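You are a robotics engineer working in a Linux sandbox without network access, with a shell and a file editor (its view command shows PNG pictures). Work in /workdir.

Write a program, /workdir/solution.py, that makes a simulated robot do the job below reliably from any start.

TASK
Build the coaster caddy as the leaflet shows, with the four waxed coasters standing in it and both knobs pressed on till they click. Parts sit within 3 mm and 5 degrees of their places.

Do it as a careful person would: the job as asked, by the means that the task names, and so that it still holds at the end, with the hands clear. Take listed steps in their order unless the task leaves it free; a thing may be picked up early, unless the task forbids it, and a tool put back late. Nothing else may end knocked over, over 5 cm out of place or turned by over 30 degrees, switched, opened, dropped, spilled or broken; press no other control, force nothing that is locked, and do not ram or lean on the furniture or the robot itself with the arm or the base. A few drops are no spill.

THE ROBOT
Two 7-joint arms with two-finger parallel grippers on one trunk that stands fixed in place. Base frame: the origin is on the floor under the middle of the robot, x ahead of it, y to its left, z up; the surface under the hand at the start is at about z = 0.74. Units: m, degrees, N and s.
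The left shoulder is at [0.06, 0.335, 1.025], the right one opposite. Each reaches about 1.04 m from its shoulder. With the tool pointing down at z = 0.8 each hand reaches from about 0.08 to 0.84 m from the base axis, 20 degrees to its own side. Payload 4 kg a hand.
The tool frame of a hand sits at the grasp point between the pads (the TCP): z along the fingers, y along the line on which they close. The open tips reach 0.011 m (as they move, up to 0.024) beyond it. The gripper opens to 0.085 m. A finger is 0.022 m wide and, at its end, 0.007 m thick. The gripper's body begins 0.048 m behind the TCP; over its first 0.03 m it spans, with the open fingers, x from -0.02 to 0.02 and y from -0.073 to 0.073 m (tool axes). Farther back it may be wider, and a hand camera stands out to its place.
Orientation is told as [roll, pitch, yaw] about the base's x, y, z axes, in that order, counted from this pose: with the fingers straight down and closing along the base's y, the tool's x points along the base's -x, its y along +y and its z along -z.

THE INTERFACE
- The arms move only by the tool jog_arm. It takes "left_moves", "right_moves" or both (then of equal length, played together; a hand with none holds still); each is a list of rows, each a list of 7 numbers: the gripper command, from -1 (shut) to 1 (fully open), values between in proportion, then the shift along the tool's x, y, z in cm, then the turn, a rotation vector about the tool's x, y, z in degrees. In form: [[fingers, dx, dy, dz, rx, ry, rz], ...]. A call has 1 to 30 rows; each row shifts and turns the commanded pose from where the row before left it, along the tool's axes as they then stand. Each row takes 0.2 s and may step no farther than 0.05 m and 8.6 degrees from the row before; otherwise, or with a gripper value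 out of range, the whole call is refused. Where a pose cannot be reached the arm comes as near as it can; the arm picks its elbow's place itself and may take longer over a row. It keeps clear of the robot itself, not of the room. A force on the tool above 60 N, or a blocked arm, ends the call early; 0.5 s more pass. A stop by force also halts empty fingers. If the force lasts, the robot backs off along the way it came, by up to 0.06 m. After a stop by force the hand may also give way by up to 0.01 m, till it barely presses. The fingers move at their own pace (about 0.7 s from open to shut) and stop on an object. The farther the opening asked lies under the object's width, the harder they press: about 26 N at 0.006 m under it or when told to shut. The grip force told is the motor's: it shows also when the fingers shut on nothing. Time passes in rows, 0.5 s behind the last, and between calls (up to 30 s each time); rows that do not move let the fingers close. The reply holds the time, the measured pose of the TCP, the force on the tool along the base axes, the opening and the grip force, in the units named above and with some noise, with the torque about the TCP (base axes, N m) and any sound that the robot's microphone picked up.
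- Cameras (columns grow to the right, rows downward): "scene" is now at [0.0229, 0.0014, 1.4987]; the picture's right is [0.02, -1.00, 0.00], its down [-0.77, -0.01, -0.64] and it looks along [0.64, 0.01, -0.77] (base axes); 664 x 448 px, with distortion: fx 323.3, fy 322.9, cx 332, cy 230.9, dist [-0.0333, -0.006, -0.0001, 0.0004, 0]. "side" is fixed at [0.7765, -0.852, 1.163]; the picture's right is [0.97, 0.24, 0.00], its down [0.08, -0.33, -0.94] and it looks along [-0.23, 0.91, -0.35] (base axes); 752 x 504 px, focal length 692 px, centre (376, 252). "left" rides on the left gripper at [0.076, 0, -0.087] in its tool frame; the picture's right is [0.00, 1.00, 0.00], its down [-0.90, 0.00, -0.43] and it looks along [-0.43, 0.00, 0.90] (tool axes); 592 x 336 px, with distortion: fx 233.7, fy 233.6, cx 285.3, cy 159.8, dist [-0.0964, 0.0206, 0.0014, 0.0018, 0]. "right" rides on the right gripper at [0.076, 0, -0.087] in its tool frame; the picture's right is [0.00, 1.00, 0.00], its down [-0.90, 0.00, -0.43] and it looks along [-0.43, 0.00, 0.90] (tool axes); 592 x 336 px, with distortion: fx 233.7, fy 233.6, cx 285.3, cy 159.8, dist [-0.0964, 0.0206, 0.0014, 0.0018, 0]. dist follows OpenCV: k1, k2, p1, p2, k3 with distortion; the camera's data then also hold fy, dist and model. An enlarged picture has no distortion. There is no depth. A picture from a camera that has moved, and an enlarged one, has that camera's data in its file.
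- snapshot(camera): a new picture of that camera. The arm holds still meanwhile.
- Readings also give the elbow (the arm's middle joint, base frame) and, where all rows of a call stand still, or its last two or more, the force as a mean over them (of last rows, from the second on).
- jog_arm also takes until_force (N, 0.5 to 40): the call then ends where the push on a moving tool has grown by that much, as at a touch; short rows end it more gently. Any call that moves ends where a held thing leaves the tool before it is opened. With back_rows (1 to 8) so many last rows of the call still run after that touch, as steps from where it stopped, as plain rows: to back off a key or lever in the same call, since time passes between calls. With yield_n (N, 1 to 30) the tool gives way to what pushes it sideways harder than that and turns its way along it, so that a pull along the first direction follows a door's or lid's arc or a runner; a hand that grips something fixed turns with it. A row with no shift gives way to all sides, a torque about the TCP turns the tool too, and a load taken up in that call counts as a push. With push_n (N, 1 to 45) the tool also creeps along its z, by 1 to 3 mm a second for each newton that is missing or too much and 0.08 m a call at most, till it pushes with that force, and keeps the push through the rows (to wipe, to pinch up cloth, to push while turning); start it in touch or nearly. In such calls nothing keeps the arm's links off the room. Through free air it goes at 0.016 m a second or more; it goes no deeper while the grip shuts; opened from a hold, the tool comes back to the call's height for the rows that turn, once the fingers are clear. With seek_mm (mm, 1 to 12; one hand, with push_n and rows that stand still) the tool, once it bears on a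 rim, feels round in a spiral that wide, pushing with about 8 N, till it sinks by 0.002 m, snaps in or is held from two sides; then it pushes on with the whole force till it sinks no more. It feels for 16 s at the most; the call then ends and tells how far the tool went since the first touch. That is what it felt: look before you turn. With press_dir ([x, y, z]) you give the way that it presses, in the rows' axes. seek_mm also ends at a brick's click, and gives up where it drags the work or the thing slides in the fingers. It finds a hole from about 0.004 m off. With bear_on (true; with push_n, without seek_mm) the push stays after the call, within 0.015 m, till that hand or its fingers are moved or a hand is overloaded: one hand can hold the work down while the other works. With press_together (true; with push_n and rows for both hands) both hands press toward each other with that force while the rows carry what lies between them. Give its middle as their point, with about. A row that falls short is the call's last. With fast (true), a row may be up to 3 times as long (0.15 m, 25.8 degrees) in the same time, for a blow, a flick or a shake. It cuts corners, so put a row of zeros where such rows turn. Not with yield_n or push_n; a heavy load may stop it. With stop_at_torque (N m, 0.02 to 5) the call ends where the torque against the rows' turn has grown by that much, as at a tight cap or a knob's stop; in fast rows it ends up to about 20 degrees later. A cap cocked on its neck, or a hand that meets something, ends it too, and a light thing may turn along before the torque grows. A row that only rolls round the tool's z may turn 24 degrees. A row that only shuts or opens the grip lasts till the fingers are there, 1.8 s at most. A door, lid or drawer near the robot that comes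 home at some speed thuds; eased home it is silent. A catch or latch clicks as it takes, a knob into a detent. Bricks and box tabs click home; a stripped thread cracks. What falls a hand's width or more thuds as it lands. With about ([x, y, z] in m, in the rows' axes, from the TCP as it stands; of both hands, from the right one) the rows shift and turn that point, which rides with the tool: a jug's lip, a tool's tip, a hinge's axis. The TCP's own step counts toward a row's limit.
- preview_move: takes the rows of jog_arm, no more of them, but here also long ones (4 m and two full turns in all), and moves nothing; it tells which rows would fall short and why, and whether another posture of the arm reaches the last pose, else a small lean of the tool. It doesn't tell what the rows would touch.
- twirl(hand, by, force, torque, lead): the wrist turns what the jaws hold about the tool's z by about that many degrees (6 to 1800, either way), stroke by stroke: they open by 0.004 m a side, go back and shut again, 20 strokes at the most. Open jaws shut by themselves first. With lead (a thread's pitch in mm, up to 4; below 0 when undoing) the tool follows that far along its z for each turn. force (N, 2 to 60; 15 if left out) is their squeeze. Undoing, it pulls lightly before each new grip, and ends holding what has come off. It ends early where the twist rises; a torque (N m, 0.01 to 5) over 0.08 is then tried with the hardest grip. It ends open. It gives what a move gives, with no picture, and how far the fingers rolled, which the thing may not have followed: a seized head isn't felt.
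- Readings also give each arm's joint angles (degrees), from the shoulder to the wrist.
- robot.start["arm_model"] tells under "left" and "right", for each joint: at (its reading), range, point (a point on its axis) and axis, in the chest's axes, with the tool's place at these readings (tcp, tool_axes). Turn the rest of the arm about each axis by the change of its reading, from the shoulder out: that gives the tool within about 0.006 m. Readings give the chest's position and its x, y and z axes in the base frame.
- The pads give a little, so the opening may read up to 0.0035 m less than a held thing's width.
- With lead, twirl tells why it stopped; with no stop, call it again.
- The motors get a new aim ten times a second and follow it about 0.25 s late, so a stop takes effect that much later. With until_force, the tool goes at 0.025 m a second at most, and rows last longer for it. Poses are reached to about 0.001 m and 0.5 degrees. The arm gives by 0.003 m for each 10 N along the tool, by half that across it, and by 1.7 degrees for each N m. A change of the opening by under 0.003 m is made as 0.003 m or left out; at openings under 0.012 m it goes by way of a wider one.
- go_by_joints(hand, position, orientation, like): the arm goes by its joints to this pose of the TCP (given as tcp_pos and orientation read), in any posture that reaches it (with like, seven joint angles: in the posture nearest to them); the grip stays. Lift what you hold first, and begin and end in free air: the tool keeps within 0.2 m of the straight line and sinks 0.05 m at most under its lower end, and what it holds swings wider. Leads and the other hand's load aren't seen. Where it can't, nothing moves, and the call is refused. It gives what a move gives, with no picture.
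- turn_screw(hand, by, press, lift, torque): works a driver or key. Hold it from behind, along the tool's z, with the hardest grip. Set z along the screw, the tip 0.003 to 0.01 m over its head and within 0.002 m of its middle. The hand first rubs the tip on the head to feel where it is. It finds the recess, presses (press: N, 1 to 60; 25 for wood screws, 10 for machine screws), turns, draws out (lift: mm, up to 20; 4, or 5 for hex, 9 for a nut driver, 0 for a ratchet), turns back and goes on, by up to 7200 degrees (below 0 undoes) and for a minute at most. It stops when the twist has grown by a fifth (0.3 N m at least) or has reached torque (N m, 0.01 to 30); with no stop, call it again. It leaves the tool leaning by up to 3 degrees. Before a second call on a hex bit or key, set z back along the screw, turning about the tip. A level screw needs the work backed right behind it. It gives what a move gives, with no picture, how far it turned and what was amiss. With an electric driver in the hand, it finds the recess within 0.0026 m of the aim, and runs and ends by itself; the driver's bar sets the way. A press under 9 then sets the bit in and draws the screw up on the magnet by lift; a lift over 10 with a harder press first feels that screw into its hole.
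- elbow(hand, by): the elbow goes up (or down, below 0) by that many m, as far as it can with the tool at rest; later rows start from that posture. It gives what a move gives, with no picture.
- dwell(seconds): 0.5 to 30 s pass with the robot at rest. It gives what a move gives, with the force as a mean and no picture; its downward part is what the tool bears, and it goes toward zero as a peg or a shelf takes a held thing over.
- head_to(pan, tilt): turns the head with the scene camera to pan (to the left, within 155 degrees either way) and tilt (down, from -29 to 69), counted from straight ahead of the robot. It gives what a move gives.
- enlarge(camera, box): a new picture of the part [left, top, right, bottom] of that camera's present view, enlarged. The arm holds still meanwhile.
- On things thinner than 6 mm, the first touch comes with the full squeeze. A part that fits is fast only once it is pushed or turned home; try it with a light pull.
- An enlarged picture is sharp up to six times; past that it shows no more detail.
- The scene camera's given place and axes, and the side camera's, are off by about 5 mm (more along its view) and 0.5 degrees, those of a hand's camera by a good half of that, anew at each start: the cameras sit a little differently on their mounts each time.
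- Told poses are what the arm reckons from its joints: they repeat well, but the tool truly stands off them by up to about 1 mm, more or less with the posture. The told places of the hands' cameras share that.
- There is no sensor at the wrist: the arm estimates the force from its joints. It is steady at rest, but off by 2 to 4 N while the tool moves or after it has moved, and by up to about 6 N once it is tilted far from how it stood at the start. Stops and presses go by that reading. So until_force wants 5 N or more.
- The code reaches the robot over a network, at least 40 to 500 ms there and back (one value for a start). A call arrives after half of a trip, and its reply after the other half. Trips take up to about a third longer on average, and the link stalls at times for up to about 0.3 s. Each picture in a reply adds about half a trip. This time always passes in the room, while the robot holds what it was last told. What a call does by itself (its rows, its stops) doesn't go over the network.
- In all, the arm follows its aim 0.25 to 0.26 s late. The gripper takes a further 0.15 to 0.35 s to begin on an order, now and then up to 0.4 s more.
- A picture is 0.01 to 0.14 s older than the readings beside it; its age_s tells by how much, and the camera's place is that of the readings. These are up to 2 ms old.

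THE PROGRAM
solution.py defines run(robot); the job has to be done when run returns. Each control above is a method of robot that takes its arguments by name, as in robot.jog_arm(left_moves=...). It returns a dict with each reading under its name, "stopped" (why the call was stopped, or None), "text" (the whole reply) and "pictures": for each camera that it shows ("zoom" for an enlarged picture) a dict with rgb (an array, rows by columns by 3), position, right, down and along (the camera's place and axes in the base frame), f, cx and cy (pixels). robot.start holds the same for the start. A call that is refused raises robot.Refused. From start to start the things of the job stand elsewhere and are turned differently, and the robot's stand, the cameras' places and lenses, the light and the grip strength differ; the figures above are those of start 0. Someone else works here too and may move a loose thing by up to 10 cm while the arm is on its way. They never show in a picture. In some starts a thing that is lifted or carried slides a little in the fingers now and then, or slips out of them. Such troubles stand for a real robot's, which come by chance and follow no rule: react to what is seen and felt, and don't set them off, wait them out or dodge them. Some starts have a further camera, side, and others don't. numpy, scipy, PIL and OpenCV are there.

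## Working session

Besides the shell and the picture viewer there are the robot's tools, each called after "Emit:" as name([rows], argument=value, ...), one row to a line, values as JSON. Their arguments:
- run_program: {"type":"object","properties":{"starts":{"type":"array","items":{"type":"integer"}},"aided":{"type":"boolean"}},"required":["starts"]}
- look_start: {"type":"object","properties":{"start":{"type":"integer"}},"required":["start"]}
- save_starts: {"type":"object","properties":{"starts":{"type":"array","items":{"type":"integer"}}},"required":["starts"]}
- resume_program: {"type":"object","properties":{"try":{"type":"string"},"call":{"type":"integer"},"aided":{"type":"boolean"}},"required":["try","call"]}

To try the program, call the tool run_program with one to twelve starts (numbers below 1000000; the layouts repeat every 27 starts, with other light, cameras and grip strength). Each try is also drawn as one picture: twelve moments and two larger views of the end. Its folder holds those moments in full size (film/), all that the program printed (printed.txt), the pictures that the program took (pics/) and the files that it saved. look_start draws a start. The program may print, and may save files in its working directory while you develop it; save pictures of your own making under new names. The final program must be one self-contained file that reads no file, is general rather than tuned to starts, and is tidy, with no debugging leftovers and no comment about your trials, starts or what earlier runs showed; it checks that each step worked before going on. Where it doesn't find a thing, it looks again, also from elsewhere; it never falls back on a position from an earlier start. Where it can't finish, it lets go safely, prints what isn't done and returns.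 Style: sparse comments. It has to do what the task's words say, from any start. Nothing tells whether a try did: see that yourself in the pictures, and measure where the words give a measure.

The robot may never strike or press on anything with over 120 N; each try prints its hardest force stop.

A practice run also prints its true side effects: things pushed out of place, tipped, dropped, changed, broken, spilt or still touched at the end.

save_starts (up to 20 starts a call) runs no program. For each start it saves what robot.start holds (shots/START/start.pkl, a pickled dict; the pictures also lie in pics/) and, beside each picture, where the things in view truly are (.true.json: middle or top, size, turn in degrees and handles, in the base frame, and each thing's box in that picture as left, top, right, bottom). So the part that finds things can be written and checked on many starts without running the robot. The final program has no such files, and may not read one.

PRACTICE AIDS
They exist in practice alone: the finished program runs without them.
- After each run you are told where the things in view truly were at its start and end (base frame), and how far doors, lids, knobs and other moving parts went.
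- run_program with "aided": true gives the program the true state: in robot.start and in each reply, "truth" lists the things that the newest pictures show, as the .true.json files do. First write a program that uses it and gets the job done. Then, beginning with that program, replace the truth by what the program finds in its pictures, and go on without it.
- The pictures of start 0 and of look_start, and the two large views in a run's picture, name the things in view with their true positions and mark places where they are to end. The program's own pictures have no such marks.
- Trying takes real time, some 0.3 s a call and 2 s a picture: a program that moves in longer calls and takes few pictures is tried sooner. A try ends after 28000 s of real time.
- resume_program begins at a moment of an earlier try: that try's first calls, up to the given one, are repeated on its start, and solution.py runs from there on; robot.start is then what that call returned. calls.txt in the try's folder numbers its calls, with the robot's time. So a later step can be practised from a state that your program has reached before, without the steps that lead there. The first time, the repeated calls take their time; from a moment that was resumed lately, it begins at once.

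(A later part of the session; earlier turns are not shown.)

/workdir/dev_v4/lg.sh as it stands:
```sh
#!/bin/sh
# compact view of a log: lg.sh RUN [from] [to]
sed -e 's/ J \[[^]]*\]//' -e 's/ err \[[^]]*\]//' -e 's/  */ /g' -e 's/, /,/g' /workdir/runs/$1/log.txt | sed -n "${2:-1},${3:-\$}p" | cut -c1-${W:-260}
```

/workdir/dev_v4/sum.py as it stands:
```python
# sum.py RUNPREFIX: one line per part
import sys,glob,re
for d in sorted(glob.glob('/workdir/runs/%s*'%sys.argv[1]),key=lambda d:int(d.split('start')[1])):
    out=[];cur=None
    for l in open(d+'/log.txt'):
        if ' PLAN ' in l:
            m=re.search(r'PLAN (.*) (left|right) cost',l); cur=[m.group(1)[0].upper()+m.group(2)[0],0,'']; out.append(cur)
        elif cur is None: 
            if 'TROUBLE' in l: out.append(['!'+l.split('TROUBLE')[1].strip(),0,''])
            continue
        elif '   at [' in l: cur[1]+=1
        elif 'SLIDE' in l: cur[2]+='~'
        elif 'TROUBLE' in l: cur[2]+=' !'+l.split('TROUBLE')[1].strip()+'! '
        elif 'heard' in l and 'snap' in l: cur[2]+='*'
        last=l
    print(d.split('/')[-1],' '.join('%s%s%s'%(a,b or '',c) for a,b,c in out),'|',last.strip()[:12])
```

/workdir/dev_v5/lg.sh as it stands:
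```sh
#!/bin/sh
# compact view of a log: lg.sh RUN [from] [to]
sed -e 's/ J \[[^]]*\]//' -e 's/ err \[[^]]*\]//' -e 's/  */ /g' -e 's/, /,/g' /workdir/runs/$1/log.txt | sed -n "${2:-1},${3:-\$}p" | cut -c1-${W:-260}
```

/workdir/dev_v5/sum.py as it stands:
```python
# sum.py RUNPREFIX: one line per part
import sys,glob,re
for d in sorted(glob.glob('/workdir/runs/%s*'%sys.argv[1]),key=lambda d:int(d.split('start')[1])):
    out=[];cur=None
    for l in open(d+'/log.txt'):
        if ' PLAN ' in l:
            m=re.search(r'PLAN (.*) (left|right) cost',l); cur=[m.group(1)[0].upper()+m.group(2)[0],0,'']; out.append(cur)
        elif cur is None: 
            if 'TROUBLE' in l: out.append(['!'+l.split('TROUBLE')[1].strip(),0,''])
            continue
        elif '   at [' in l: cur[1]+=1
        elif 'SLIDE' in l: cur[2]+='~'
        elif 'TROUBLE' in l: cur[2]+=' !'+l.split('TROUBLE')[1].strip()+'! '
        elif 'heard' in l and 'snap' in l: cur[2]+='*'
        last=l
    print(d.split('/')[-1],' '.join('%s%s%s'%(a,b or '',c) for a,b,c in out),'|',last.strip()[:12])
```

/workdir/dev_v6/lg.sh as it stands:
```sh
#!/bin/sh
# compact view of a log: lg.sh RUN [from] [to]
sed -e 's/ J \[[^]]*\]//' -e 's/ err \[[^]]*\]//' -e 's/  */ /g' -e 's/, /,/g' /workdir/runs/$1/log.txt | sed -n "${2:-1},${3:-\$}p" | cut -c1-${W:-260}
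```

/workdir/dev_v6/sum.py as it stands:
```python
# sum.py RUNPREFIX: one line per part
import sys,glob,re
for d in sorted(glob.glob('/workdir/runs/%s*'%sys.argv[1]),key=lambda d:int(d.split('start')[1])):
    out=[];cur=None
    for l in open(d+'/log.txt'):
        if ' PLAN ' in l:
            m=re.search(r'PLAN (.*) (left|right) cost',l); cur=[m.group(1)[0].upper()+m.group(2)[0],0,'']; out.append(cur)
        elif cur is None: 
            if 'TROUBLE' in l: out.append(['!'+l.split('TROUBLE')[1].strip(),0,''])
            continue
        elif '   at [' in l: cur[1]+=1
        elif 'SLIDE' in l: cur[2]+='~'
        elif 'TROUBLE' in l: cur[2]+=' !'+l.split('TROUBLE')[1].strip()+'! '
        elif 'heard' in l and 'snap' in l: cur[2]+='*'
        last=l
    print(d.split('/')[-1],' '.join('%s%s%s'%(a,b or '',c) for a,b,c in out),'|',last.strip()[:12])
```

```bash
cd /workdir; python3 dev/sum.py 042 | cut -c1-900; W=200 dev/lg.sh 042_start73 | tail -70
```

```text
042_start14 Er2 Er2 Rr2 Rr2 Cr4 Cr4 Cr4 Cl23~ !the coaster slid in the fingers!  Cl5 Hl2 Kr2* Kr2* | 928 end
042_start19 Er2 Er El2 Rl2 Rr2 Cl5 Cl4 Cl5 Cl~ !the coaster slid in the fingers!  Cr4 Hr2 Kr2* Kr2* | 788 end
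042_start23 Er2 Er2 Rr2 Rr2 Cr4 Cr !the coaster slipped out!  Cl4 Cr4 Cr6 Hr2 Kr2* Kl5* | 837 end
042_start25 Er2 Er2 Rr2 Rr2 Cr4 Cr4 Cr4 Cr23~ !the coaster slid in the fingers!  Cr4 Hr2 Kr2* Kr2* | 786 end
042_start40 Er2 Er2 Rr2 Rr2 Cr4 Cr4 Cr4 Cr4 Hr2 Kr2* Kr5* | 695 end
042_start57 Er2 Er2 Rr2 Rr2 Cr~ !the coaster slid in the fingers!  Cr5 Cr4 Cr5 Cl~ !the coaster slid in the fingers!  Cl5 Hl2 Kl13* Kr3* | 883 end
042_start68 Er2 Er2 Rr2 Rr2 Cr4 Cr4 Cr4 Cl4 Hr2 Kr Kr2* Kr2* | 828 end
042_start69 Er3 Er2 Rr !the rail slipped out!  Rr2 Rr2 Cr4 Cr4 Cr8 Cr4 Hl2 Kr2* Kr5* | 805 end
042_start70 Er2 Er2 Rr2 Rr2 Cr4 Cr4 Cr~ !the coaster slid in the fingers!  Cr4 Cl4 Hl2 Kr2* Kr8* | 829 end
042_start71 Er2 Er2 Rr2 Rl2 Cl4 Cl4 Cl4 Cl5 Hl2 Kr2* Kr2* | 681 end
042_start72 Er3 Er2 Rr2 Rr2 Cr4 Cr4 Cr4 Cr4 Hr2 Kr2* Kl2* | 680 end
042_start73 Er2 !the end piece can't be reached!  !the end piece can't be reached!  !the end piece can't be reached!  !the end piece can't be reached!  !the end piece can't be reached!  !the end piece can't be reached!  !the end piece can't be reached!  !the end piece can't be reached!  !the end piece can't be reached!  !the end piece can't be reached!  !the end piece can't be reached!  !the end piece can't be reached!  !the end piece can't be reached!  !the end piece can't be reached!  !the end piece can't be reached!  | 813 end
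 711 TROUBLE the end piece can't be reached
 716 #350 preview every row is in reach
 717 #351 preview every row is in reach
 717 #352 t656 r 1 [0.7801,-0.161,0.9838] [-0.1,-15.0,20.6] F [0.6,0.5,1.2] w 0.0852 
 718 #353 t658 r 4 [0.7138,-0.1378,0.9893] [-0.1,-30.2,-2.4] F [0.6,0.1,1.5] w 0.0852 
 720 #355 snapshot right
 720 #356 preview every row is in reach
 720 #357 preview every row is in reach
 721 #358 t660 r 1 [0.7139,-0.1377,0.9894] [-0.1,-30.1,-2.3] F [0.6,0.0,1.1] w 0.0852 
 725 #359 t666 r 27 [0.7484,-0.1998,0.9989] [-18.1,19.3,170.5] F [1.6,0.6,-0.8] w 0.0852 
 728 #360 t670 r 17 [0.7673,-0.24,0.9887] [0.2,-29.8,57.7] F [1.2,1.8,1.0] w 0.0852 
 730 #362 snapshot right
 731 #363 preview every row is in reach
 731 #364 preview every row is in reach
 731 #365 t673 r 1 [0.7673,-0.2396,0.9889] [0.0,-29.8,57.9] F [1.3,1.8,1.0] w 0.0852 
 735 #366 t679 r 27 [0.7461,-0.1348,1.0003] [19.5,10.6,-122.6] F [1.2,-0.1,0.1] w 0.0852 
 738 #367 t682 r 14 [0.7311,-0.0801,0.9886] [0.0,-30.1,-32.0] F [1.2,-2.3,1.6] w 0.0852 
 740 #369 snapshot right
 741 #370 preview every row is in reach
 741 #371 preview every row is in reach
 742 #372 t685 r 1 [0.7309,-0.081,0.9894] [0.1,-30.1,-32.2] F [1.1,-1.7,2.0] w 0.0852 
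 746 #373 t691 r 27 [0.7301,-0.1499,0.9987] [-16.5,20.7,144.6] F [1.0,-0.9,1.6] w 0.0852 
 749 #374 t695 r 18 [0.7272,-0.1958,0.9897] [0.0,-30.0,27.6] F [0.4,1.0,2.3] w 0.0852 
 751 #376 snapshot right
 751 fit check_base sup 0.80 m 0.71 n 82 chg [ 0.55 -0.15 0.07 0.06 -0. 0.51] (651.7 12.6 760.1 | [ 0.1 -0. 0.5])
 751 fit check_base sup 0.94 m 0.76 n 644 chg [-0.78 1.25 0.48 0.2 -0.04 -0.61] (650.9 13.9 760.5 | [ 0.2 -0. -0.6])
 751 fit check_base sup 0.97 m 0.80 n 397 chg [-0.17 -0.65 0.75 0.24 0.02 0.12] (650.7 13.2 760.8 | [0.2 0. 0.1])
 756 locate score 0.27 match 0.70 n 776 (829.0 -142.1 760.5 | [ 0. -0.2 44.9])
 756 LOCATED end piece True loose [('(828.8 -142.2 759.0 | [-0. 0. 44.9])',array([ 828.8,-142.2,829.2]))] fitted 1
 756 truth [([0.596,-0.026,0.831],34.0,0),([0.829,-0.143,0.83],-45.0,0)]
 756 STATE at call 376
 761 TROUBLE the end piece can't be reached
 766 #377 preview every row is in reach
 767 #378 preview every row is in reach
 767 #379 t707 r 1 [0.7271,-0.1958,0.99] [0.0,-30.0,27.7] F [0.4,0.7,2.0] w 0.0852 
 768 #380 t708 r 4 [0.7534,-0.2284,0.9896] [-0.1,-29.7,49.5] F [0.3,0.3,0.9] w 0.0852 
 770 #382 snapshot right
 770 #383 preview every row is in reach
 770 #384 preview every row is in reach
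 771 #385 t711 r 1 [0.7532,-0.2294,0.9897] [-0.1,-29.7,49.3] F [0.3,0.7,1.3] w 0.0852 
 775 #386 t717 r 27 [0.7318,-0.1628,0.9991] [18.3,19.4,-123.6] F [0.9,-0.9,0.8] w 0.0852 
 778 #387 t721 r 17 [0.7157,-0.1204,0.9889] [0.0,-30.0,-10.6] F [0.6,-0.2,1.0] w 0.0852 
 780 #389 snapshot right
 781 #390 preview every row is in reach
 781 #391 preview every row is in reach
 781 #392 t723 r 1 [0.716,-0.121,0.9891] [0.0,-30.0,-10.7] F [1.1,-0.5,1.6] w 0.0852 
 783 #393 t725 r 5 [0.7202,-0.1804,0.9888] [0.1,-30.0,19.3] F [2.1,-1.0,0.7] w 0.0852 
 785 #395 snapshot right
 785 #396 preview every row is in reach
 786 #397 preview every row is in reach
 786 #398 t727 r 1 [0.7202,-0.1803,0.989] [0.2,-30.0,19.1] F [2.0,-1.0,0.7] w 0.0852 
 788 #399 t730 r 9 [0.7413,-0.0671,0.9896] [-0.2,-30.0,-40.8] F [1.0,-2.7,1.0] w 0.0852 
 790 #401 snapshot right
 790 fit check_base sup 0.96 m 0.75 n 639 chg [-0.04 0.69 0.86 0.27 -0.04 -0.08] (650.7 13.9 760.9 | [ 0.3 -0. -0.1])
 790 fit check_base sup 1.00 m 0.84 n 293 chg [ 0.31 -0.72 0.48 0.2 -0.04 0.11] (651.0 13.2 760.5 | [ 0.2 -0. 0.1])
 794 locate score 0.29 match 0.70 n 815 (828.7 -142.1 760.6 | [ 0.1 -0.1 44.9])
 794 LOCATED end piece True loose [('(828.7 -142.2 759.0 | [ 0. 0. 44.9])',array([ 828.7,-142.2,829.2]))] fitted 1
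 794 truth [([0.596,-0.026,0.831],34.0,0),([0.829,-0.143,0.83],-45.0,0)]
 794 STATE at call 401
 799 TROUBLE the end piece can't be reached
 804 #402 preview every row is in reach
 805 #403 t741 r 1 [0.7421,-0.0674,0.9911] [-0.2,-29.9,-40.7] F [1.4,-1.0,1.1] w 0.0852 
 809 #404 t747 r 27 [0.1293,-0.7503,1.0786] [0.1,-0.1,-130.2] F [0.1,1.0,-0.2] w 0.0852 
 810 #405 snapshot left
 810 FINAL left [('caddy base',[0.65,0.012,0.75],-145.0,0),('waxed coaster',[0.45,0.236,0.792],45.0,90),('waxed coaster',[0.482,0.204,0.792],45.0,90),('waxed coaster',[0.515,0.171,0.792],45.0,90),('wa
 812 #406 snapshot right
 812 FINAL right [('caddy base',[0.65,0.012,0.75],-145.0,0),('waxed coaster',[0.45,0.236,0.792],45.0,90),('waxed coaster',[0.482,0.204,0.792],45.0,90),('waxed coaster',[0.515,0.171,0.792],45.0,90),('w
 813 #407 snapshot scene
 813 FINAL scene [('caddy base',[0.65,0.012,0.75],-145.0,0),('waxed coaster',[0.45,0.236,0.792],45.0,90),('waxed coaster',[0.482,0.204,0.792],45.0,90),('waxed coaster',[0.515,0.171,0.792],45.0,90),('w
 813 end
```

```bash
cd /workdir && cat dev/dbg.py; cat dev/lg.sh; cat dev/resume.sh
```

```text
# ---- development hooks (not part of the final program)
import pickle, time, traceback
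_L = open("log.txt", "w")
_T0 = time.time()
np.set_printoptions(precision=2, suppress=True, linewidth=220)
def LOG(*a):
    print("%4.0f" % (time.time() - _T0), *a, file=_L, flush=True)
def _show(v): return np.r_[v[:3] * 1000, np.degrees(v[3:])]
def _p(T): return "(%.1f %.1f %.1f | %s)" % (*(T[:3, 3] * 1000), np.round(Rotation.from_matrix(T[:3, :3]).as_euler("xyz", degrees=True), 1))
_N = [0, 0]
_JOB = [None]
class _Spy:
    def __init__(s, robot):
        s._r = robot; s.start = robot.start; s.Refused = robot.Refused; s.truth = robot.start.get("truth")
    def __getattr__(s, name):
        f = getattr(s._r, name)
        def call(**k):
            _N[0] += 1
            try:
                r = f(**k)
            except s.Refused as e:
                LOG("  #%d" % _N[0], name, "REFUSED", e); raise
            if name == "jog_arm":
                side = "left" if "left_moves" in k else "right"
                extra = {a: b for a, b in k.items() if not a.endswith("moves")}
                known = ("clock", "left_", "right_", "chest", "head", "left joints", "right joints")
                rest = [l for l in r["text"].split("\n") if l.strip() and not l.startswith(known) and not l.startswith("truth")]
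                LOG("  #%d t%.0f" % (_N[0], r["clock"]), side[0], len(k[side + "_moves"]), extra or "", r[side + "_tcp_pos"], r[side + "_orientation"], "F", r[side + "_force"], "w", r[side + "_gripper_width"], "J", np.round(r[side + "_joint angles"]).astype(int), "STOP" if r["stopped"] else "", " ".join(rest).replace("the force on the tool changed by as much as was asked; the commanded pose now lies on the row's line, as far along as the tool got", "F")[:400])
            elif name == "preview_move":
                LOG("  #%d" % _N[0], "preview", r["text"][:160].replace("\n", " "))
            elif name in ("snapshot", "enlarge"):
                s.truth = r.get("truth")
                LOG("  #%d" % _N[0], name, k.get("camera"))
            return r
        return call
def _wrap(cls, name, after):
    f = getattr(cls, name)
    def g(self, *a, **k):
        r = f(self, *a, **k); after(self, r, *a); return r
    setattr(cls, name, g)
def _state(tag, picture):
    job = _JOB[0]; b = job.bench
    st = dict(tag=tag, call=_N[0], data=picture.data, T=picture.T, hand=[(a.side, a.T, a.width) for a in job.arms], base=b.base, fixed=dict(b.fixed), rough=set(b.rough),
              loose=[(p.kind.name, p.T, p.rough) for p in b.loose], fitted=[(p.kind.name, p.T) for p in b.fitted],
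              held=job.holding and (job.holding.arm.side, job.holding.part.kind.name, job.holding.G), row=b.row, spot=job.spot, truth=job.robot.truth)
    pickle.dump(st, open("p%03d.pkl" % _N[0], "wb"))
_wrap(Arm, "look", lambda s, r: _state(s.side, r))
_wrap(Job, "overview", lambda s, r, *a: _state("scene", r))
_cal = Arm.calibrate
def _cal2(s, data):
    m = s.camera_match; _cal(s, data)
    if m != s.camera_match: LOG("calibrate", s.side, round(s.camera_match, 2), _show(untwist(inverse(CAMERA) @ s.camera)))
Arm.calibrate = _cal2
_wrap(Job, "choose", lambda s, r, *a: LOG("PLAN", r.part.kind.name, type(r.grip).__name__, r.arm.side, "cost %.2f" % r.cost, "part", _p(r.part.T), "grip", _p(r.grip.T @ DOWN), "rock %.0f" % gap(r.grip.rock, np.eye(4))[1], "seat", r.seat is not None and _p(r.seat), r.tilt))
_fit = fit
def fit(pictures, guess, *a, **k):
    r = _fit(pictures, guess, *a, **k)
    import sys
    caller = sys._getframe(1).f_code.co_name
    if caller == "refit": caller = sys._getframe(2).f_code.co_name
    if caller not in ("detect", "<genexpr>", "calibrate", "tried"):
        LOG("    fit", caller, "sup %.2f m %.2f n %d" % (r.support, r.match, r.seen), "chg", _show(r.change), _p(r.T))
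    return r
def _truth(s, r, *a):
    for t in s.robot.truth or []:
        if "caddy" in t["name"] and "leaflet" not in t["name"] or "waxed" in t["name"]:
            b = s.bench.base
            if norm(np.array(t["centre"][:2]) - b[:2, 3]) < 0.09:
                LOG("      true", t["name"], np.round(apply(inverse(b), t["centre"]) * 1000, 1), "yaw", round(wrap(t["yaw"] - heading(b)), 1), "tilt", t["tilt"])
_wrap(Job, "sits_right", _truth)
def _held_truth(s, r, *a):
    arm, part, G = a[0].arm, a[0].part, a[0].G
    mid = {"end piece": 0.071, "rail": 0.011, "coaster": 0.0475, "handle bar": 0.006, "knob": 0.011}[part.kind.name]
    c = apply(arm.T @ G, (0, 0, mid))
    ts = [t for t in s.robot.truth or [] if part.kind.name in t["name"]]
    if ts:
        t = min(ts, key=lambda t: norm(t["centre"] - c))
        bs = [u for u in s.robot.truth if u["name"] == "caddy base"]
        eb = (bs[0]["centre"] - apply(s.bench.base, (0, 0, -0.01))) if bs else np.zeros(3)
        LOG("      HELD true-believed", np.round((t["centre"] - c) @ (arm.T @ G)[:3, :3] * 1000, 1), "tilt", t["tilt"], "rel", np.round((t["centre"] - c - eb) @ (arm.T @ G)[:3, :3] * 1000, 1))
_wrap(Watch, "slid", lambda s, r, *a: LOG("    SLIDE" if r else "    held", "[ %d ] weight %.2f" % (not r, s.weight.sum())))
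_wrap(Arm, "go_home", lambda s, r, *a: LOG("NOTE home", s.side, s.joints, s.reply["stopped"], _p(s.T)))
_sight = Job.sight
def _sight2(self, plan):
    try: _sight(self, plan)
    finally: _held_truth(self, None, plan)
Job.sight = _sight2
def _touched(s, r, plan):
    LOG("NOTE touch", r); s.robot.snapshot(camera=plan.arm.side) if s.robot.truth else 0; _truth(s, r)
_wrap(Job, "press_from_above", _touched)
_wrap(Job, "pushes", lambda s, r, *a: LOG("NOTE pushes", [(e, _p(T @ DOWN)) for e, T in r]))
_wrap(Job, "standing", lambda s, r, *a: LOG("      at", r[0], "h %.1f" % (r[1] * 1000)))
_KINDS = {k.name: k for k in STEPS}
def _dump(job):
    b = job.bench
    pickle.dump(dict(base=b.base, fixed=b.fixed, rough=b.rough, row=b.row, keep_off=[(q.planes, q.wire) for q in b.keep_off.solids],
                     loose=[(p.kind.name, p.T, p.rough, p.stray) for p in b.loose], fitted=[(p.kind.name, p.T) for p in b.fitted], spot=job.spot,
                     arms=[(a.camera, a.aim, a.command) for a in job.arms]), open("s%03d.pkl" % _N[0], "wb"))
    LOG("STATE at call", _N[0])
def _restore(job, st):
    b = job.bench
    b.base, b.fixed, b.rough, b.keep_off = st["base"], st["fixed"], st["rough"], Shape([Solid(*q) for q in st["keep_off"]])
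    b.row = st["row"]
    job.spot = st.get("spot"); b.loose = [Part(_KINDS[n], *r) for n, *r in st["loose"]]; b.fitted = [Part(_KINDS[n], T) for n, T in st["fitted"]]
    for a, v in zip(job.arms, st["arms"]): a.camera, a.aim, a.command = v; a.camera_match = 1
_fit_one = Job.fit_one
def _fit_one2(self, kind):
    _dump(self); return _fit_one(self, kind)
Job.fit_one = _fit_one2
def _located(s, r, pictures, kind, spot):
    b = s
    LOG("LOCATED", kind.name, r, "loose", [(_p(p.T), np.round(p.middle() * 1000, 1)) for p in b.loose if p.stray], "fitted", len(b.fitted))
    LOG("      truth", [(t["centre"], t.get("yaw"), t.get("tilt")) for t in _JOB[0].robot.truth or [] if kind.name in t["name"]])
_wrap(Bench, "find_stray", _located)
_loc = locate
def locate(*a):
    r = _loc(*a); LOG("  locate", r and "score %.2f match %.2f n %d %s" % (r.score, r.match, r.seen, _p(r.T))); return r
_step = Job.do_step
Job.do_step = lambda self, kind: self.bench.free_seats(kind) and _step(self, kind)
_init = Job.__init__
def _init2(self, robot):
    _JOB[0] = self; _init(self, robot)
Job.__init__ = _init2
_tinit = Trouble.__init__
Trouble.__init__ = lambda s, *a: ("couldn't be taken" in a[0] or LOG("TROUBLE", *a), _tinit(s, *a))[1]
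_run = run
def run(robot):
    spy = _Spy(robot)
    _run(spy)
    if _JOB[0].bench.free_seats(KNOB) and spy.truth:
        for cam in ("left", "right", "scene"):
            r = spy.snapshot(camera=cam)
            LOG("FINAL", cam, [(t["name"], t["centre"], t.get("yaw"), t.get("tilt")) for t in r["truth"] if "caddy" in t["name"] or "waxed" in t["name"]])
    LOG("end")
#!/bin/sh
# compact view of a log: lg.sh RUN [from] [to]
sed -e 's/ J \[[^]]*\]//' -e 's/ err \[[^]]*\]//' -e 's/  */ /g' -e 's/, /,/g' /workdir/runs/$1/log.txt | sed -n "${2:-1},${3:-\$}p" | cut -c1-${W:-260}
#!/bin/sh
# resume.sh RUN CALL [extra file]: dev build that takes up the state saved at that call
cd /workdir; cat dev/p[0-9]_*.py dev/dbg.py > solution.py
python3 - $1 $2 >> solution.py <<'P'
import sys,base64
d=base64.b64encode(open('/workdir/runs/%s/s%03d.pkl'%(sys.argv[1],int(sys.argv[2])),'rb').read()).decode()
print('import base64\n_ST = pickle.loads(base64.b64decode("%s"))\n_N[0] = %d\nJob.survey = lambda self: _restore(self, _ST)'%(d,int(sys.argv[2])))
P
[ -n "$3" ] && cat $3 >> solution.py
python3 -m py_compile solution.py
```

```bash
cd /workdir && W=250 dev/lg.sh 042_start73 1 90; grep -n "STATE\|PLAN\|LOCATED" runs/042_start73/log.txt | head -20;  grep -n "PLAN\|STATE" runs/042_start19/log.txt | head -8 | cut -c1-250
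```

```text
 0 calibrate left 0.9 [-0.84 -0.34 2.88 0.02 0.04 0.06]
 0 calibrate right 0.92 [-0.56 -1.27 3.36 0.02 -0.03 -0.03]
 4 #1 t5 l 21 [0.1299,0.7503,1.0793] [-0.1,0.1,129.9] F [-0.2,-0.4,0.3] w 0.0852 
 9 #2 t10 r 22 [0.1287,-0.7506,1.0791] [-0.4,0.3,-130.0] F [2.3,-0.1,0.4] w 0.0852 
 13 #4 snapshot scene
 15 #5 enlarge scene
 19 STATE at call 5
 24 #6 preview every row is in reach
 24 PLAN end piece Grip right cost 1.88 part (777.1 -90.4 760.0 | [ 0. 0. 45.1]) grip (-1.5 0.0 121.3 | [ 0. 22. 180.]) rock 0 seat (-66.0 0.0 0.0 | [ 0. 0. 90.]) 0
 25 #7 preview every row is in reach
 26 #8 t18 r 1 [0.1298,-0.7496,1.0794] [0.0,0.0,-129.9] F [1.7,0.2,0.8] w 0.0852 
 31 #9 t24 r 27 [0.7765,-0.0919,0.9702] [0.2,21.9,-134.8] F [-0.9,-0.6,0.8] w 0.0852 
 34 #11 snapshot right
 34 fit check_holders sup 0.81 m 0.65 n 177 chg [ 0.46 -0.54 0.29 0.07 -0.02 -0.84] (499.5 188.2 760.3 | [ 0.1 -0. -0.8])
 34 fit check_holders sup 0.90 m 0.68 n 367 chg [-0.7 -0.45 0.27 0.18 0.19 -0.01] (805.0 -119.4 760.3 | [ 0.2 0.2 -0. ])
 34 fit check_base sup 0.99 m 0.86 n 422 chg [-1.02 0.44 -0.44 -0.01 0.21 -0.16] (649.3 12.7 759.6 | [-0. 0.2 -0.2])
 34 fit check_part sup 0.82 m 0.65 n 129 chg [ 0.14 -0.2 -0.07 0.09 0.17 -0.06] (782.5 -97.0 759.9 | [ 0.1 0.2 -0.1])
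 34 fit check_part sup 0.82 m 0.65 n 129 chg [ 0.14 -0.2 -0.07 0.09 0.17 -0.06] (782.5 -97.0 759.9 | [ 0.1 0.2 -0.1])
 34 fit check_part sup 0.37 m 0.21 n 128 chg [-0.19 -3.08 -0.17 -0.02 -0.03 2.71] (581.9 -133.5 739.8 | [-0. -0. 2.7])
 34 fit check_part sup 0.98 m 0.85 n 130 chg [ 0.35 0.35 -0.15 0. 0.05 -0.26] (584.3 -136.0 739.8 | [ 0. 0.1 -0.3])
 34 fit check_part sup 0.81 m 0.80 n 133 chg [ 2.32 -4.79 -0.04 -0.02 0.02 -0.21] (442.3 115.3 740.0 | [-0. 0. -0.2])
 34 fit check_part sup 0.81 m 0.80 n 133 chg [ 0.37 -0.82 0.02 -0.03 0.01 -0.22] (442.3 115.3 740.0 | [-0. 0. -0.2])
 34 fit check_part sup 0.38 m 0.19 n 26 chg [-0.77 -0.73 0.07 0.01 0. 0. ] (706.1 -207.4 740.1 | [ 0. 0. -0.])
 34 fit check_part sup 1.00 m 0.85 n 26 chg [-0.97 -0.83 -0.37 -0.04 0.03 0. ] (709.9 -213.5 739.6 | [-0. 0. -0.])
 36 #12 t27 r 4 [0.7823,-0.0983,0.9695] [0.1,22.1,-134.8] F [1.1,1.1,2.1] w 0.0288 
 40 #13 t31 r 18 {'until_force': 10} [0.7817,-0.0978,0.8806] [0.1,22.1,-134.8] F [1.1,0.3,-0.6] w 0.0288 
 42 #14 t33 r 2 [0.7816,-0.0979,0.8807] [0.1,22.1,-134.9] F [1.0,0.2,-0.2] w 0.012 
 46 #16 snapshot right
 55 #17 t40 r 23 [0.5961,-0.0257,0.9125] [0.2,22.1,-55.4] F [1.7,-0.1,0.4] w 0.012 
 57 #18 t40 r 1 {'until_force': 9} [0.5961,-0.0257,0.9101] [0.2,22.2,-55.5] F [0.6,-0.1,0.6] w 0.012 
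 60 #20 snapshot right
 60 held [ 1 ] weight 5.06
 60 fit sight sup 0.98 m 0.79 n 82 chg [ 0. -0.01 0. -0.09 -0. -0.03] (596.0 -25.7 910.2 | [179.7 -22.2 124.5])
 60 fit check_base sup 1.00 m 0.88 n 325 chg [ 0.65 -0.74 -0.7 0.15 -0.13 0.08] (650.0 11.9 759.3 | [ 0.1 -0.1 0.1])
 60 HELD true-believed [ 0.6 0.1 -1.5] tilt 0 rel [ 0.6 0.2 -1.5]
 63 #21 t44 r 8 {'until_force': 7} [0.5964,-0.0263,0.8964] [0.2,22.2,-55.5] F [0.6,0.9,1.2] w 0.012 
 63 at [ 0.47 -0.8 ] h 15.7
 69 #22 t48 r 19 {'until_force': 7} [0.5967,-0.0271,0.8816] [0.0,22.1,-55.6] F [0.2,0.8,2.3] w 0.012 STOP stopped in row 18 (right hand): F
 69 at [-0.57 -0.2 ] h 0.9
 71 #23 t50 r 2 [0.5966,-0.0272,0.8816] [0.0,22.1,-55.6] F [-0.2,0.9,1.9] w 0.024 
 73 #24 t52 r 9 [0.5955,-0.0268,0.9521] [0.1,22.1,-55.6] F [1.3,0.3,-1.1] w 0.024 
 74 #25 t54 r 2 [0.5958,-0.0267,0.9519] [0.1,22.1,-55.6] F [1.7,0.2,0.0] w 0.05 
 78 #27 snapshot right
 78 fit check_base sup 0.99 m 0.85 n 359 chg [ 0.01 -0.39 -0.18 -0. -0.07 -0.11] (650.0 11.5 759.8 | [-0. -0.1 -0.1])
 78 fit sits_right sup 0.95 m 0.77 n 110 chg [-0.35 0.01 0.66 0.08 0.2 -0.18] (595.8 -26.2 760.7 | [ 0.1 0.2 124.4])
 78 fit sits_right sup 1.00 m 0.85 n 28 chg [-0. 0. 0.12 -0. -0.01 0. ] (595.8 -26.2 760.8 | [ 0.1 0.2 124.4])
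 78 true caddy base [ 0.3 0.4 -10. ] yaw -179.5 tilt 0
 78 true caddy end piece [-65.7 -0.3 71. ] yaw -0.5 tilt 0
 78 STATE at call 27
 84 TROUBLE the end piece can't be reached
 87 #28 preview every row is in reach
 89 #29 preview every row is in reach
 89 #30 t62 r 1 [0.5958,-0.0267,0.952] [0.1,22.1,-55.6] F [1.8,0.2,0.0] w 0.05 
 94 #31 t68 r 27 [0.7148,-0.177,0.9898] [-19.4,-14.8,115.4] F [0.9,1.4,-0.6] w 0.0852 
 96 #32 t70 r 9 [0.7528,-0.2285,0.9892] [0.0,-30.1,49.1] F [0.0,2.0,-0.5] w 0.0852 
 98 #34 snapshot right
 98 #35 preview every row is in reach
 99 #36 preview every row is in reach
 99 #37 t73 r 1 [0.7526,-0.2288,0.989] [0.0,-30.1,49.3] F [0.1,2.0,-0.9] w 0.0852 
 104 #38 t79 r 27 [0.7316,-0.1634,0.9987] [16.2,20.4,-127.7] F [1.0,-1.7,0.7] w 0.0852 
 107 #39 t83 r 18 [0.7151,-0.1207,0.9887] [-0.2,-30.1,-10.9] F [1.2,-1.7,1.8] w 0.0852 
 110 #41 snapshot right
 110 #42 preview every row is in reach
 110 #43 preview every row is in reach
 111 #44 t85 r 1 [0.7151,-0.1202,0.9893] [-0.1,-30.1,-11.1] F [1.3,-1.8,1.2] w 0.0852 
 112 #45 t87 r 5 [0.7191,-0.1793,0.9901] [0.0,-30.1,19.1] F [-1.3,0.5,0.7] w 0.0852 
 114 #47 snapshot right
 114 #48 preview every row is in reach
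 114 #49 preview every row is in reach
 115 #50 t90 r 1 [0.7187,-0.1795,0.9894] [0.1,-30.1,19.0] F [-1.5,0.6,1.2] w 0.0852 
 116 #51 t91 r 3 [0.7785,-0.159,0.9828] [0.0,-14.9,19.3] F [-0.4,-1.0,0.8] w 0.0852 
 119 #53 snapshot right
 119 fit check_base sup 0.94 m 0.75 n 633 chg [ 0.76 2.33 1. 0.27 -0.01 -0.04] (650.7 13.9 761.0 | [ 0.3 -0. -0. ])
 119 fit check_base sup 0.99 m 0.84 n 299 chg [ 0.24 -0.67 0.54 0.24 -0.06 0.14] (651.0 13.2 760.5 | [ 0.2 -0.1 0.1])
 119 fit check_base sup 1.00 m 0.88 n 280 chg [-0.19 -0.41 0.3 0.16 -0.1 -0.11] (650.8 12.8 760.3 | [ 0.2 -0.1 -0.1])
 124 locate score 0.27 match 0.69 n 798 (828.8 -142.0 760.6 | [ 0.1 -0.1 44.9])
 124 LOCATED end piece True loose [('(828.8 -142.2 759.0 | [ 0. 0. 44.9])',array([ 828.8,-142.2,829.2]))] fitted 1
 124 truth [([0.596,-0.026,0.831],34.0,0),([0.829,-0.143,0.83],-45.0,0)]
 124 STATE at call 53
 129 TROUBLE the end piece can't be reached
 135 #54 preview every row is in reach
 136 #55 preview every row is in reach
 137 #56 t104 r 1 [0.7784,-0.159,0.9828] [-0.1,-15.0,19.3] F [-0.2,-0.9,0.7] w 0.0852 
 138 #57 t106 r 6 [0.7181,-0.1148,0.9898] [0.1,-29.9,-14.5] F [0.3,-1.2,2.5] w 0.0852 
 140 #59 snapshot right
 140 #60 preview every row is in reach
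 141 #61 preview every row is in reach
 141 #62 t108 r 1 [0.7175,-0.1141,0.9889] [0.2,-29.8,-14.4] F [-0.3,-0.6,1.8] w 0.0852 
 145 #63 t114 r 27 [0.7379,-0.1811,0.9978] [-18.0,19.3,158.8] F [0.8,0.2,1.3] w 0.0852 
 149 #64 t118 r 17 [0.7481,-0.2248,0.9892] [0.0,-30.0,45.5] F [0.8,0.1,0.5] w 0.0852 
7:  19 STATE at call 5
9:  24 PLAN end piece Grip right cost 1.88 part (777.1 -90.4 760.0 | [ 0.   0.  45.1]) grip (-1.5 0.0 121.3 | [  0.  22. 180.]) rock 0 seat (-66.0 0.0 0.0 | [ 0.  0. 90.]) 0
49:  78 STATE at call 27
77: 124 LOCATED end piece True loose [('(828.8 -142.2 759.0 | [ 0.   0.  44.9])', array([ 828.8, -142.2,  829.2]))] fitted 1
79: 124 STATE at call 53
107: 180 LOCATED end piece True loose [('(828.7 -142.3 759.0 | [ 0.   0.  44.7])', array([ 828.7, -142.3,  829.2]))] fitted 1
109: 180 STATE at call 79
138: 235 LOCATED end piece True loose [('(828.6 -142.4 759.0 | [ 0.   0.  44.9])', array([ 828.6, -142.4,  829.2]))] fitted 1
140: 235 STATE at call 106
168: 292 LOCATED end piece True loose [('(828.8 -142.3 759.0 | [ 0.   0.  44.8])', array([ 828.8, -142.3,  829.2]))] fitted 1
170: 292 STATE at call 133
202: 348 LOCATED end piece True loose [('(828.6 -142.3 759.0 | [ 0.   0.  44.8])', array([ 828.6, -142.3,  829.2]))] fitted 1
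204: 348 STATE at call 163
232: 400 LOCATED end piece True loose [('(828.8 -142.4 759.0 | [ 0.   0.  44.8])', array([ 828.8, -142.4,  829.2]))] fitted 1
234: 400 STATE at call 190
263: 462 LOCATED end piece True loose [('(828.6 -142.3 759.0 | [ 0.   0.  44.8])', array([ 828.6, -142.3,  829.2]))] fitted 1
265: 462 STATE at call 218
291: 502 LOCATED end piece True loose [('(828.7 -142.2 759.0 | [ 0.   0.  44.9])', array([ 828.7, -142.2,  829.2]))] fitted 1
293: 502 STATE at call 243
322: 554 LOCATED end piece True loose [('(828.3 -142.3 759.0 | [ 0.  0. 45.])', array([ 828.3, -142.3,  829.2]))] fitted 1
7:  22 STATE at call 5
9:  27 PLAN end piece Grip right cost 1.71 part (767.6 -95.1 760.0 | [ 0.   0.  45.3]) grip (-1.5 0.0 121.3 | [  0.  22. 180.]) rock 0 seat (-66.0 0.0 0.0 | [ 0.  0. 90.]) 0
49:  81 STATE at call 27
51:  85 PLAN end piece Grip right cost 0.91 part (827.3 -141.6 760.0 | [ 0.   0.  45.3]) grip (0.0 19.8 134.0 | [  0. -45. -90.]) rock 0 seat False 0.0
70: 124 STATE at call 44
76: 133 PLAN end piece Grip left cost 1.60 part (486.3 2.5 753.5 | [  0.   0. 135.]) grip (0.8 0.0 122.5 | [ 0. 12.  0.]) rock 0 seat (66.0 0.0 0.0 | [ 0.  0. 90.]) 0
114: 177 STATE at call 71
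116: 185 PLAN rail Grip left cost 0.52 part (395.3 49.9 740.0 | [  0.    0.  120.2]) grip (0.0 0.0 29.0 | [0. 0. 0.]) rock 0 seat (0.0 55.0 16.0 | [  0.   0. 180.]) 0
```

```bash
cd /workdir && cat dev/h.py; cat dev/plan_test.py
```

```text
exec(open('/workdir/dev/lib.py').read().replace('os.path.abspath(__file__)','"/workdir/dev/x"'))
exec(open('/workdir/dev/h.py').read())
LOG=lambda *a: None
class Rb:
    Refused=KeyError
    def preview_move(s,**k): return {'text':''}
def world(n):
    tr=truth_of(n); r=Rb(); r.start=pickle.load(open(f'/workdir/shots/{n}/start.pkl','rb'))
    job=Job(r); b=job.bench
    g=lambda nm:[t for t in tr if t['name']==nm]
    base=g('caddy base'); co=g('waxed coaster'); en=g('caddy end piece')
    if not base or len(co)<4 or len(en)<2: return None
    c=np.mean([t['centre'] for t in co],0); e=np.mean([t['centre'] for t in en],0)
    yaw=np.degrees(np.arctan2(*(e-c)[1::-1]))
    b.base=pose((*base[0]['centre'][:2],.76),base[0]['yaw'])
    for name,p in (('rack',c),('stand',e)):
        b.fixed[name]=pose((*p[:2],.76),yaw+90); k,sl=HOLDERS[name]; b.loose+=[Part(k,b.fixed[name]@S,False) for S in sl]
    row=pose((*e[:2],TABLE),yaw)
    b.row=row; b.rough=set()
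    lf=g('coaster caddy leaflet')
    u=apply(inverse(row),lf[0]['centre']) if lf else (-.225,.2)
    b.fixed['leaflet']=row@pose((u[0],u[1]-0.0965,0))
    zones = [(165, 500, -220, 50, 16), (160, 500, 50, 200, 130), (190, 500, 160, 200, 420), (-600, 500, 320, 360, 600)]
    b.keep_off = total(slab(rectangle(*zone[:4]), 0, zone[4]) for zone in zones).moved(row)
    for nm,k in (('caddy rail',RAIL),('caddy handle bar',BAR),('caddy knob',KNOB)):
        b.loose+=[Part(k,pose((*t['centre'][:2],TABLE),0 if k is KNOB else t['yaw'])) for t in g(nm)]
    for a in job.arms: a.T=a.aim=a.rest; a.joints=[0]*6+[180-a.winding(a.rest)]
    return job
if __name__=='__main__':
  for n in map(int,sys.argv[1:]):
    job=world(n)
    if not job: print(n,'no truth'); continue
    b=job.bench; out=[]; t=time.time()
    for kind in STEPS:
        while b.free_seats(kind):
            if not any(p.kind is kind for p in b.loose): out.append(kind.name[0]+'?'); break
            try: plan=job.choose(kind)
            except Trouble as e: out.append('**'+kind.name+'**'); b.fitted+=[Part(kind,S) for S in b.free_seats(kind)]; b.loose=[p for p in b.loose if p.kind is not kind]; break
            if plan.seat is None: out.append('**'+type(plan.grip).__name__+' '+kind.name+'**'); b.loose.remove(plan.part); b.loose.append(Part(kind,next(job.free_spots(plan))[0],False,True)); continue
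            take=plan.take(); ar=b.things(plan.part)+b.keep_off; put=job.goal(plan)
            way,roomy,toll=job.carry_way(plan,take,raised(put,kind.hover)); G=inverse(plan.grip.T)
            body=hand_shape(plan.grip.width)+kind.shape.moved(G); cl=min(clearance(body.moved(T),ar,0.02) for T in paced(way[5:],0.005)[::2]) if os.environ.get('CL') else 0
            hi=max((T@G)[2,3] for T in way)-TABLE
            rk=gap(plan.grip.rock,np.eye(4))[1]
            out.append('%s%s%.1f[%d%s %d/%d h%d n%d/%d c%d]'%(kind.name[0].upper(),plan.arm.side[0],plan.cost,round(-np.degrees(np.arcsin(plan.grip.T[2,0]))),'r%d'%round(rk) if rk>1 else '',b.room(take,plan.grip.width+.016,plan.part)*1000,b.room(put,plan.grip.width+.004,plan.part)*1000,hi*1000,roomy,len(way),cl*1000))
            b.loose.remove(plan.part); plan.part.T=plan.seat; b.fitted.append(plan.part)
    print(n,' '.join(out),'%.0fs'%(time.time()-t),flush=True)
```

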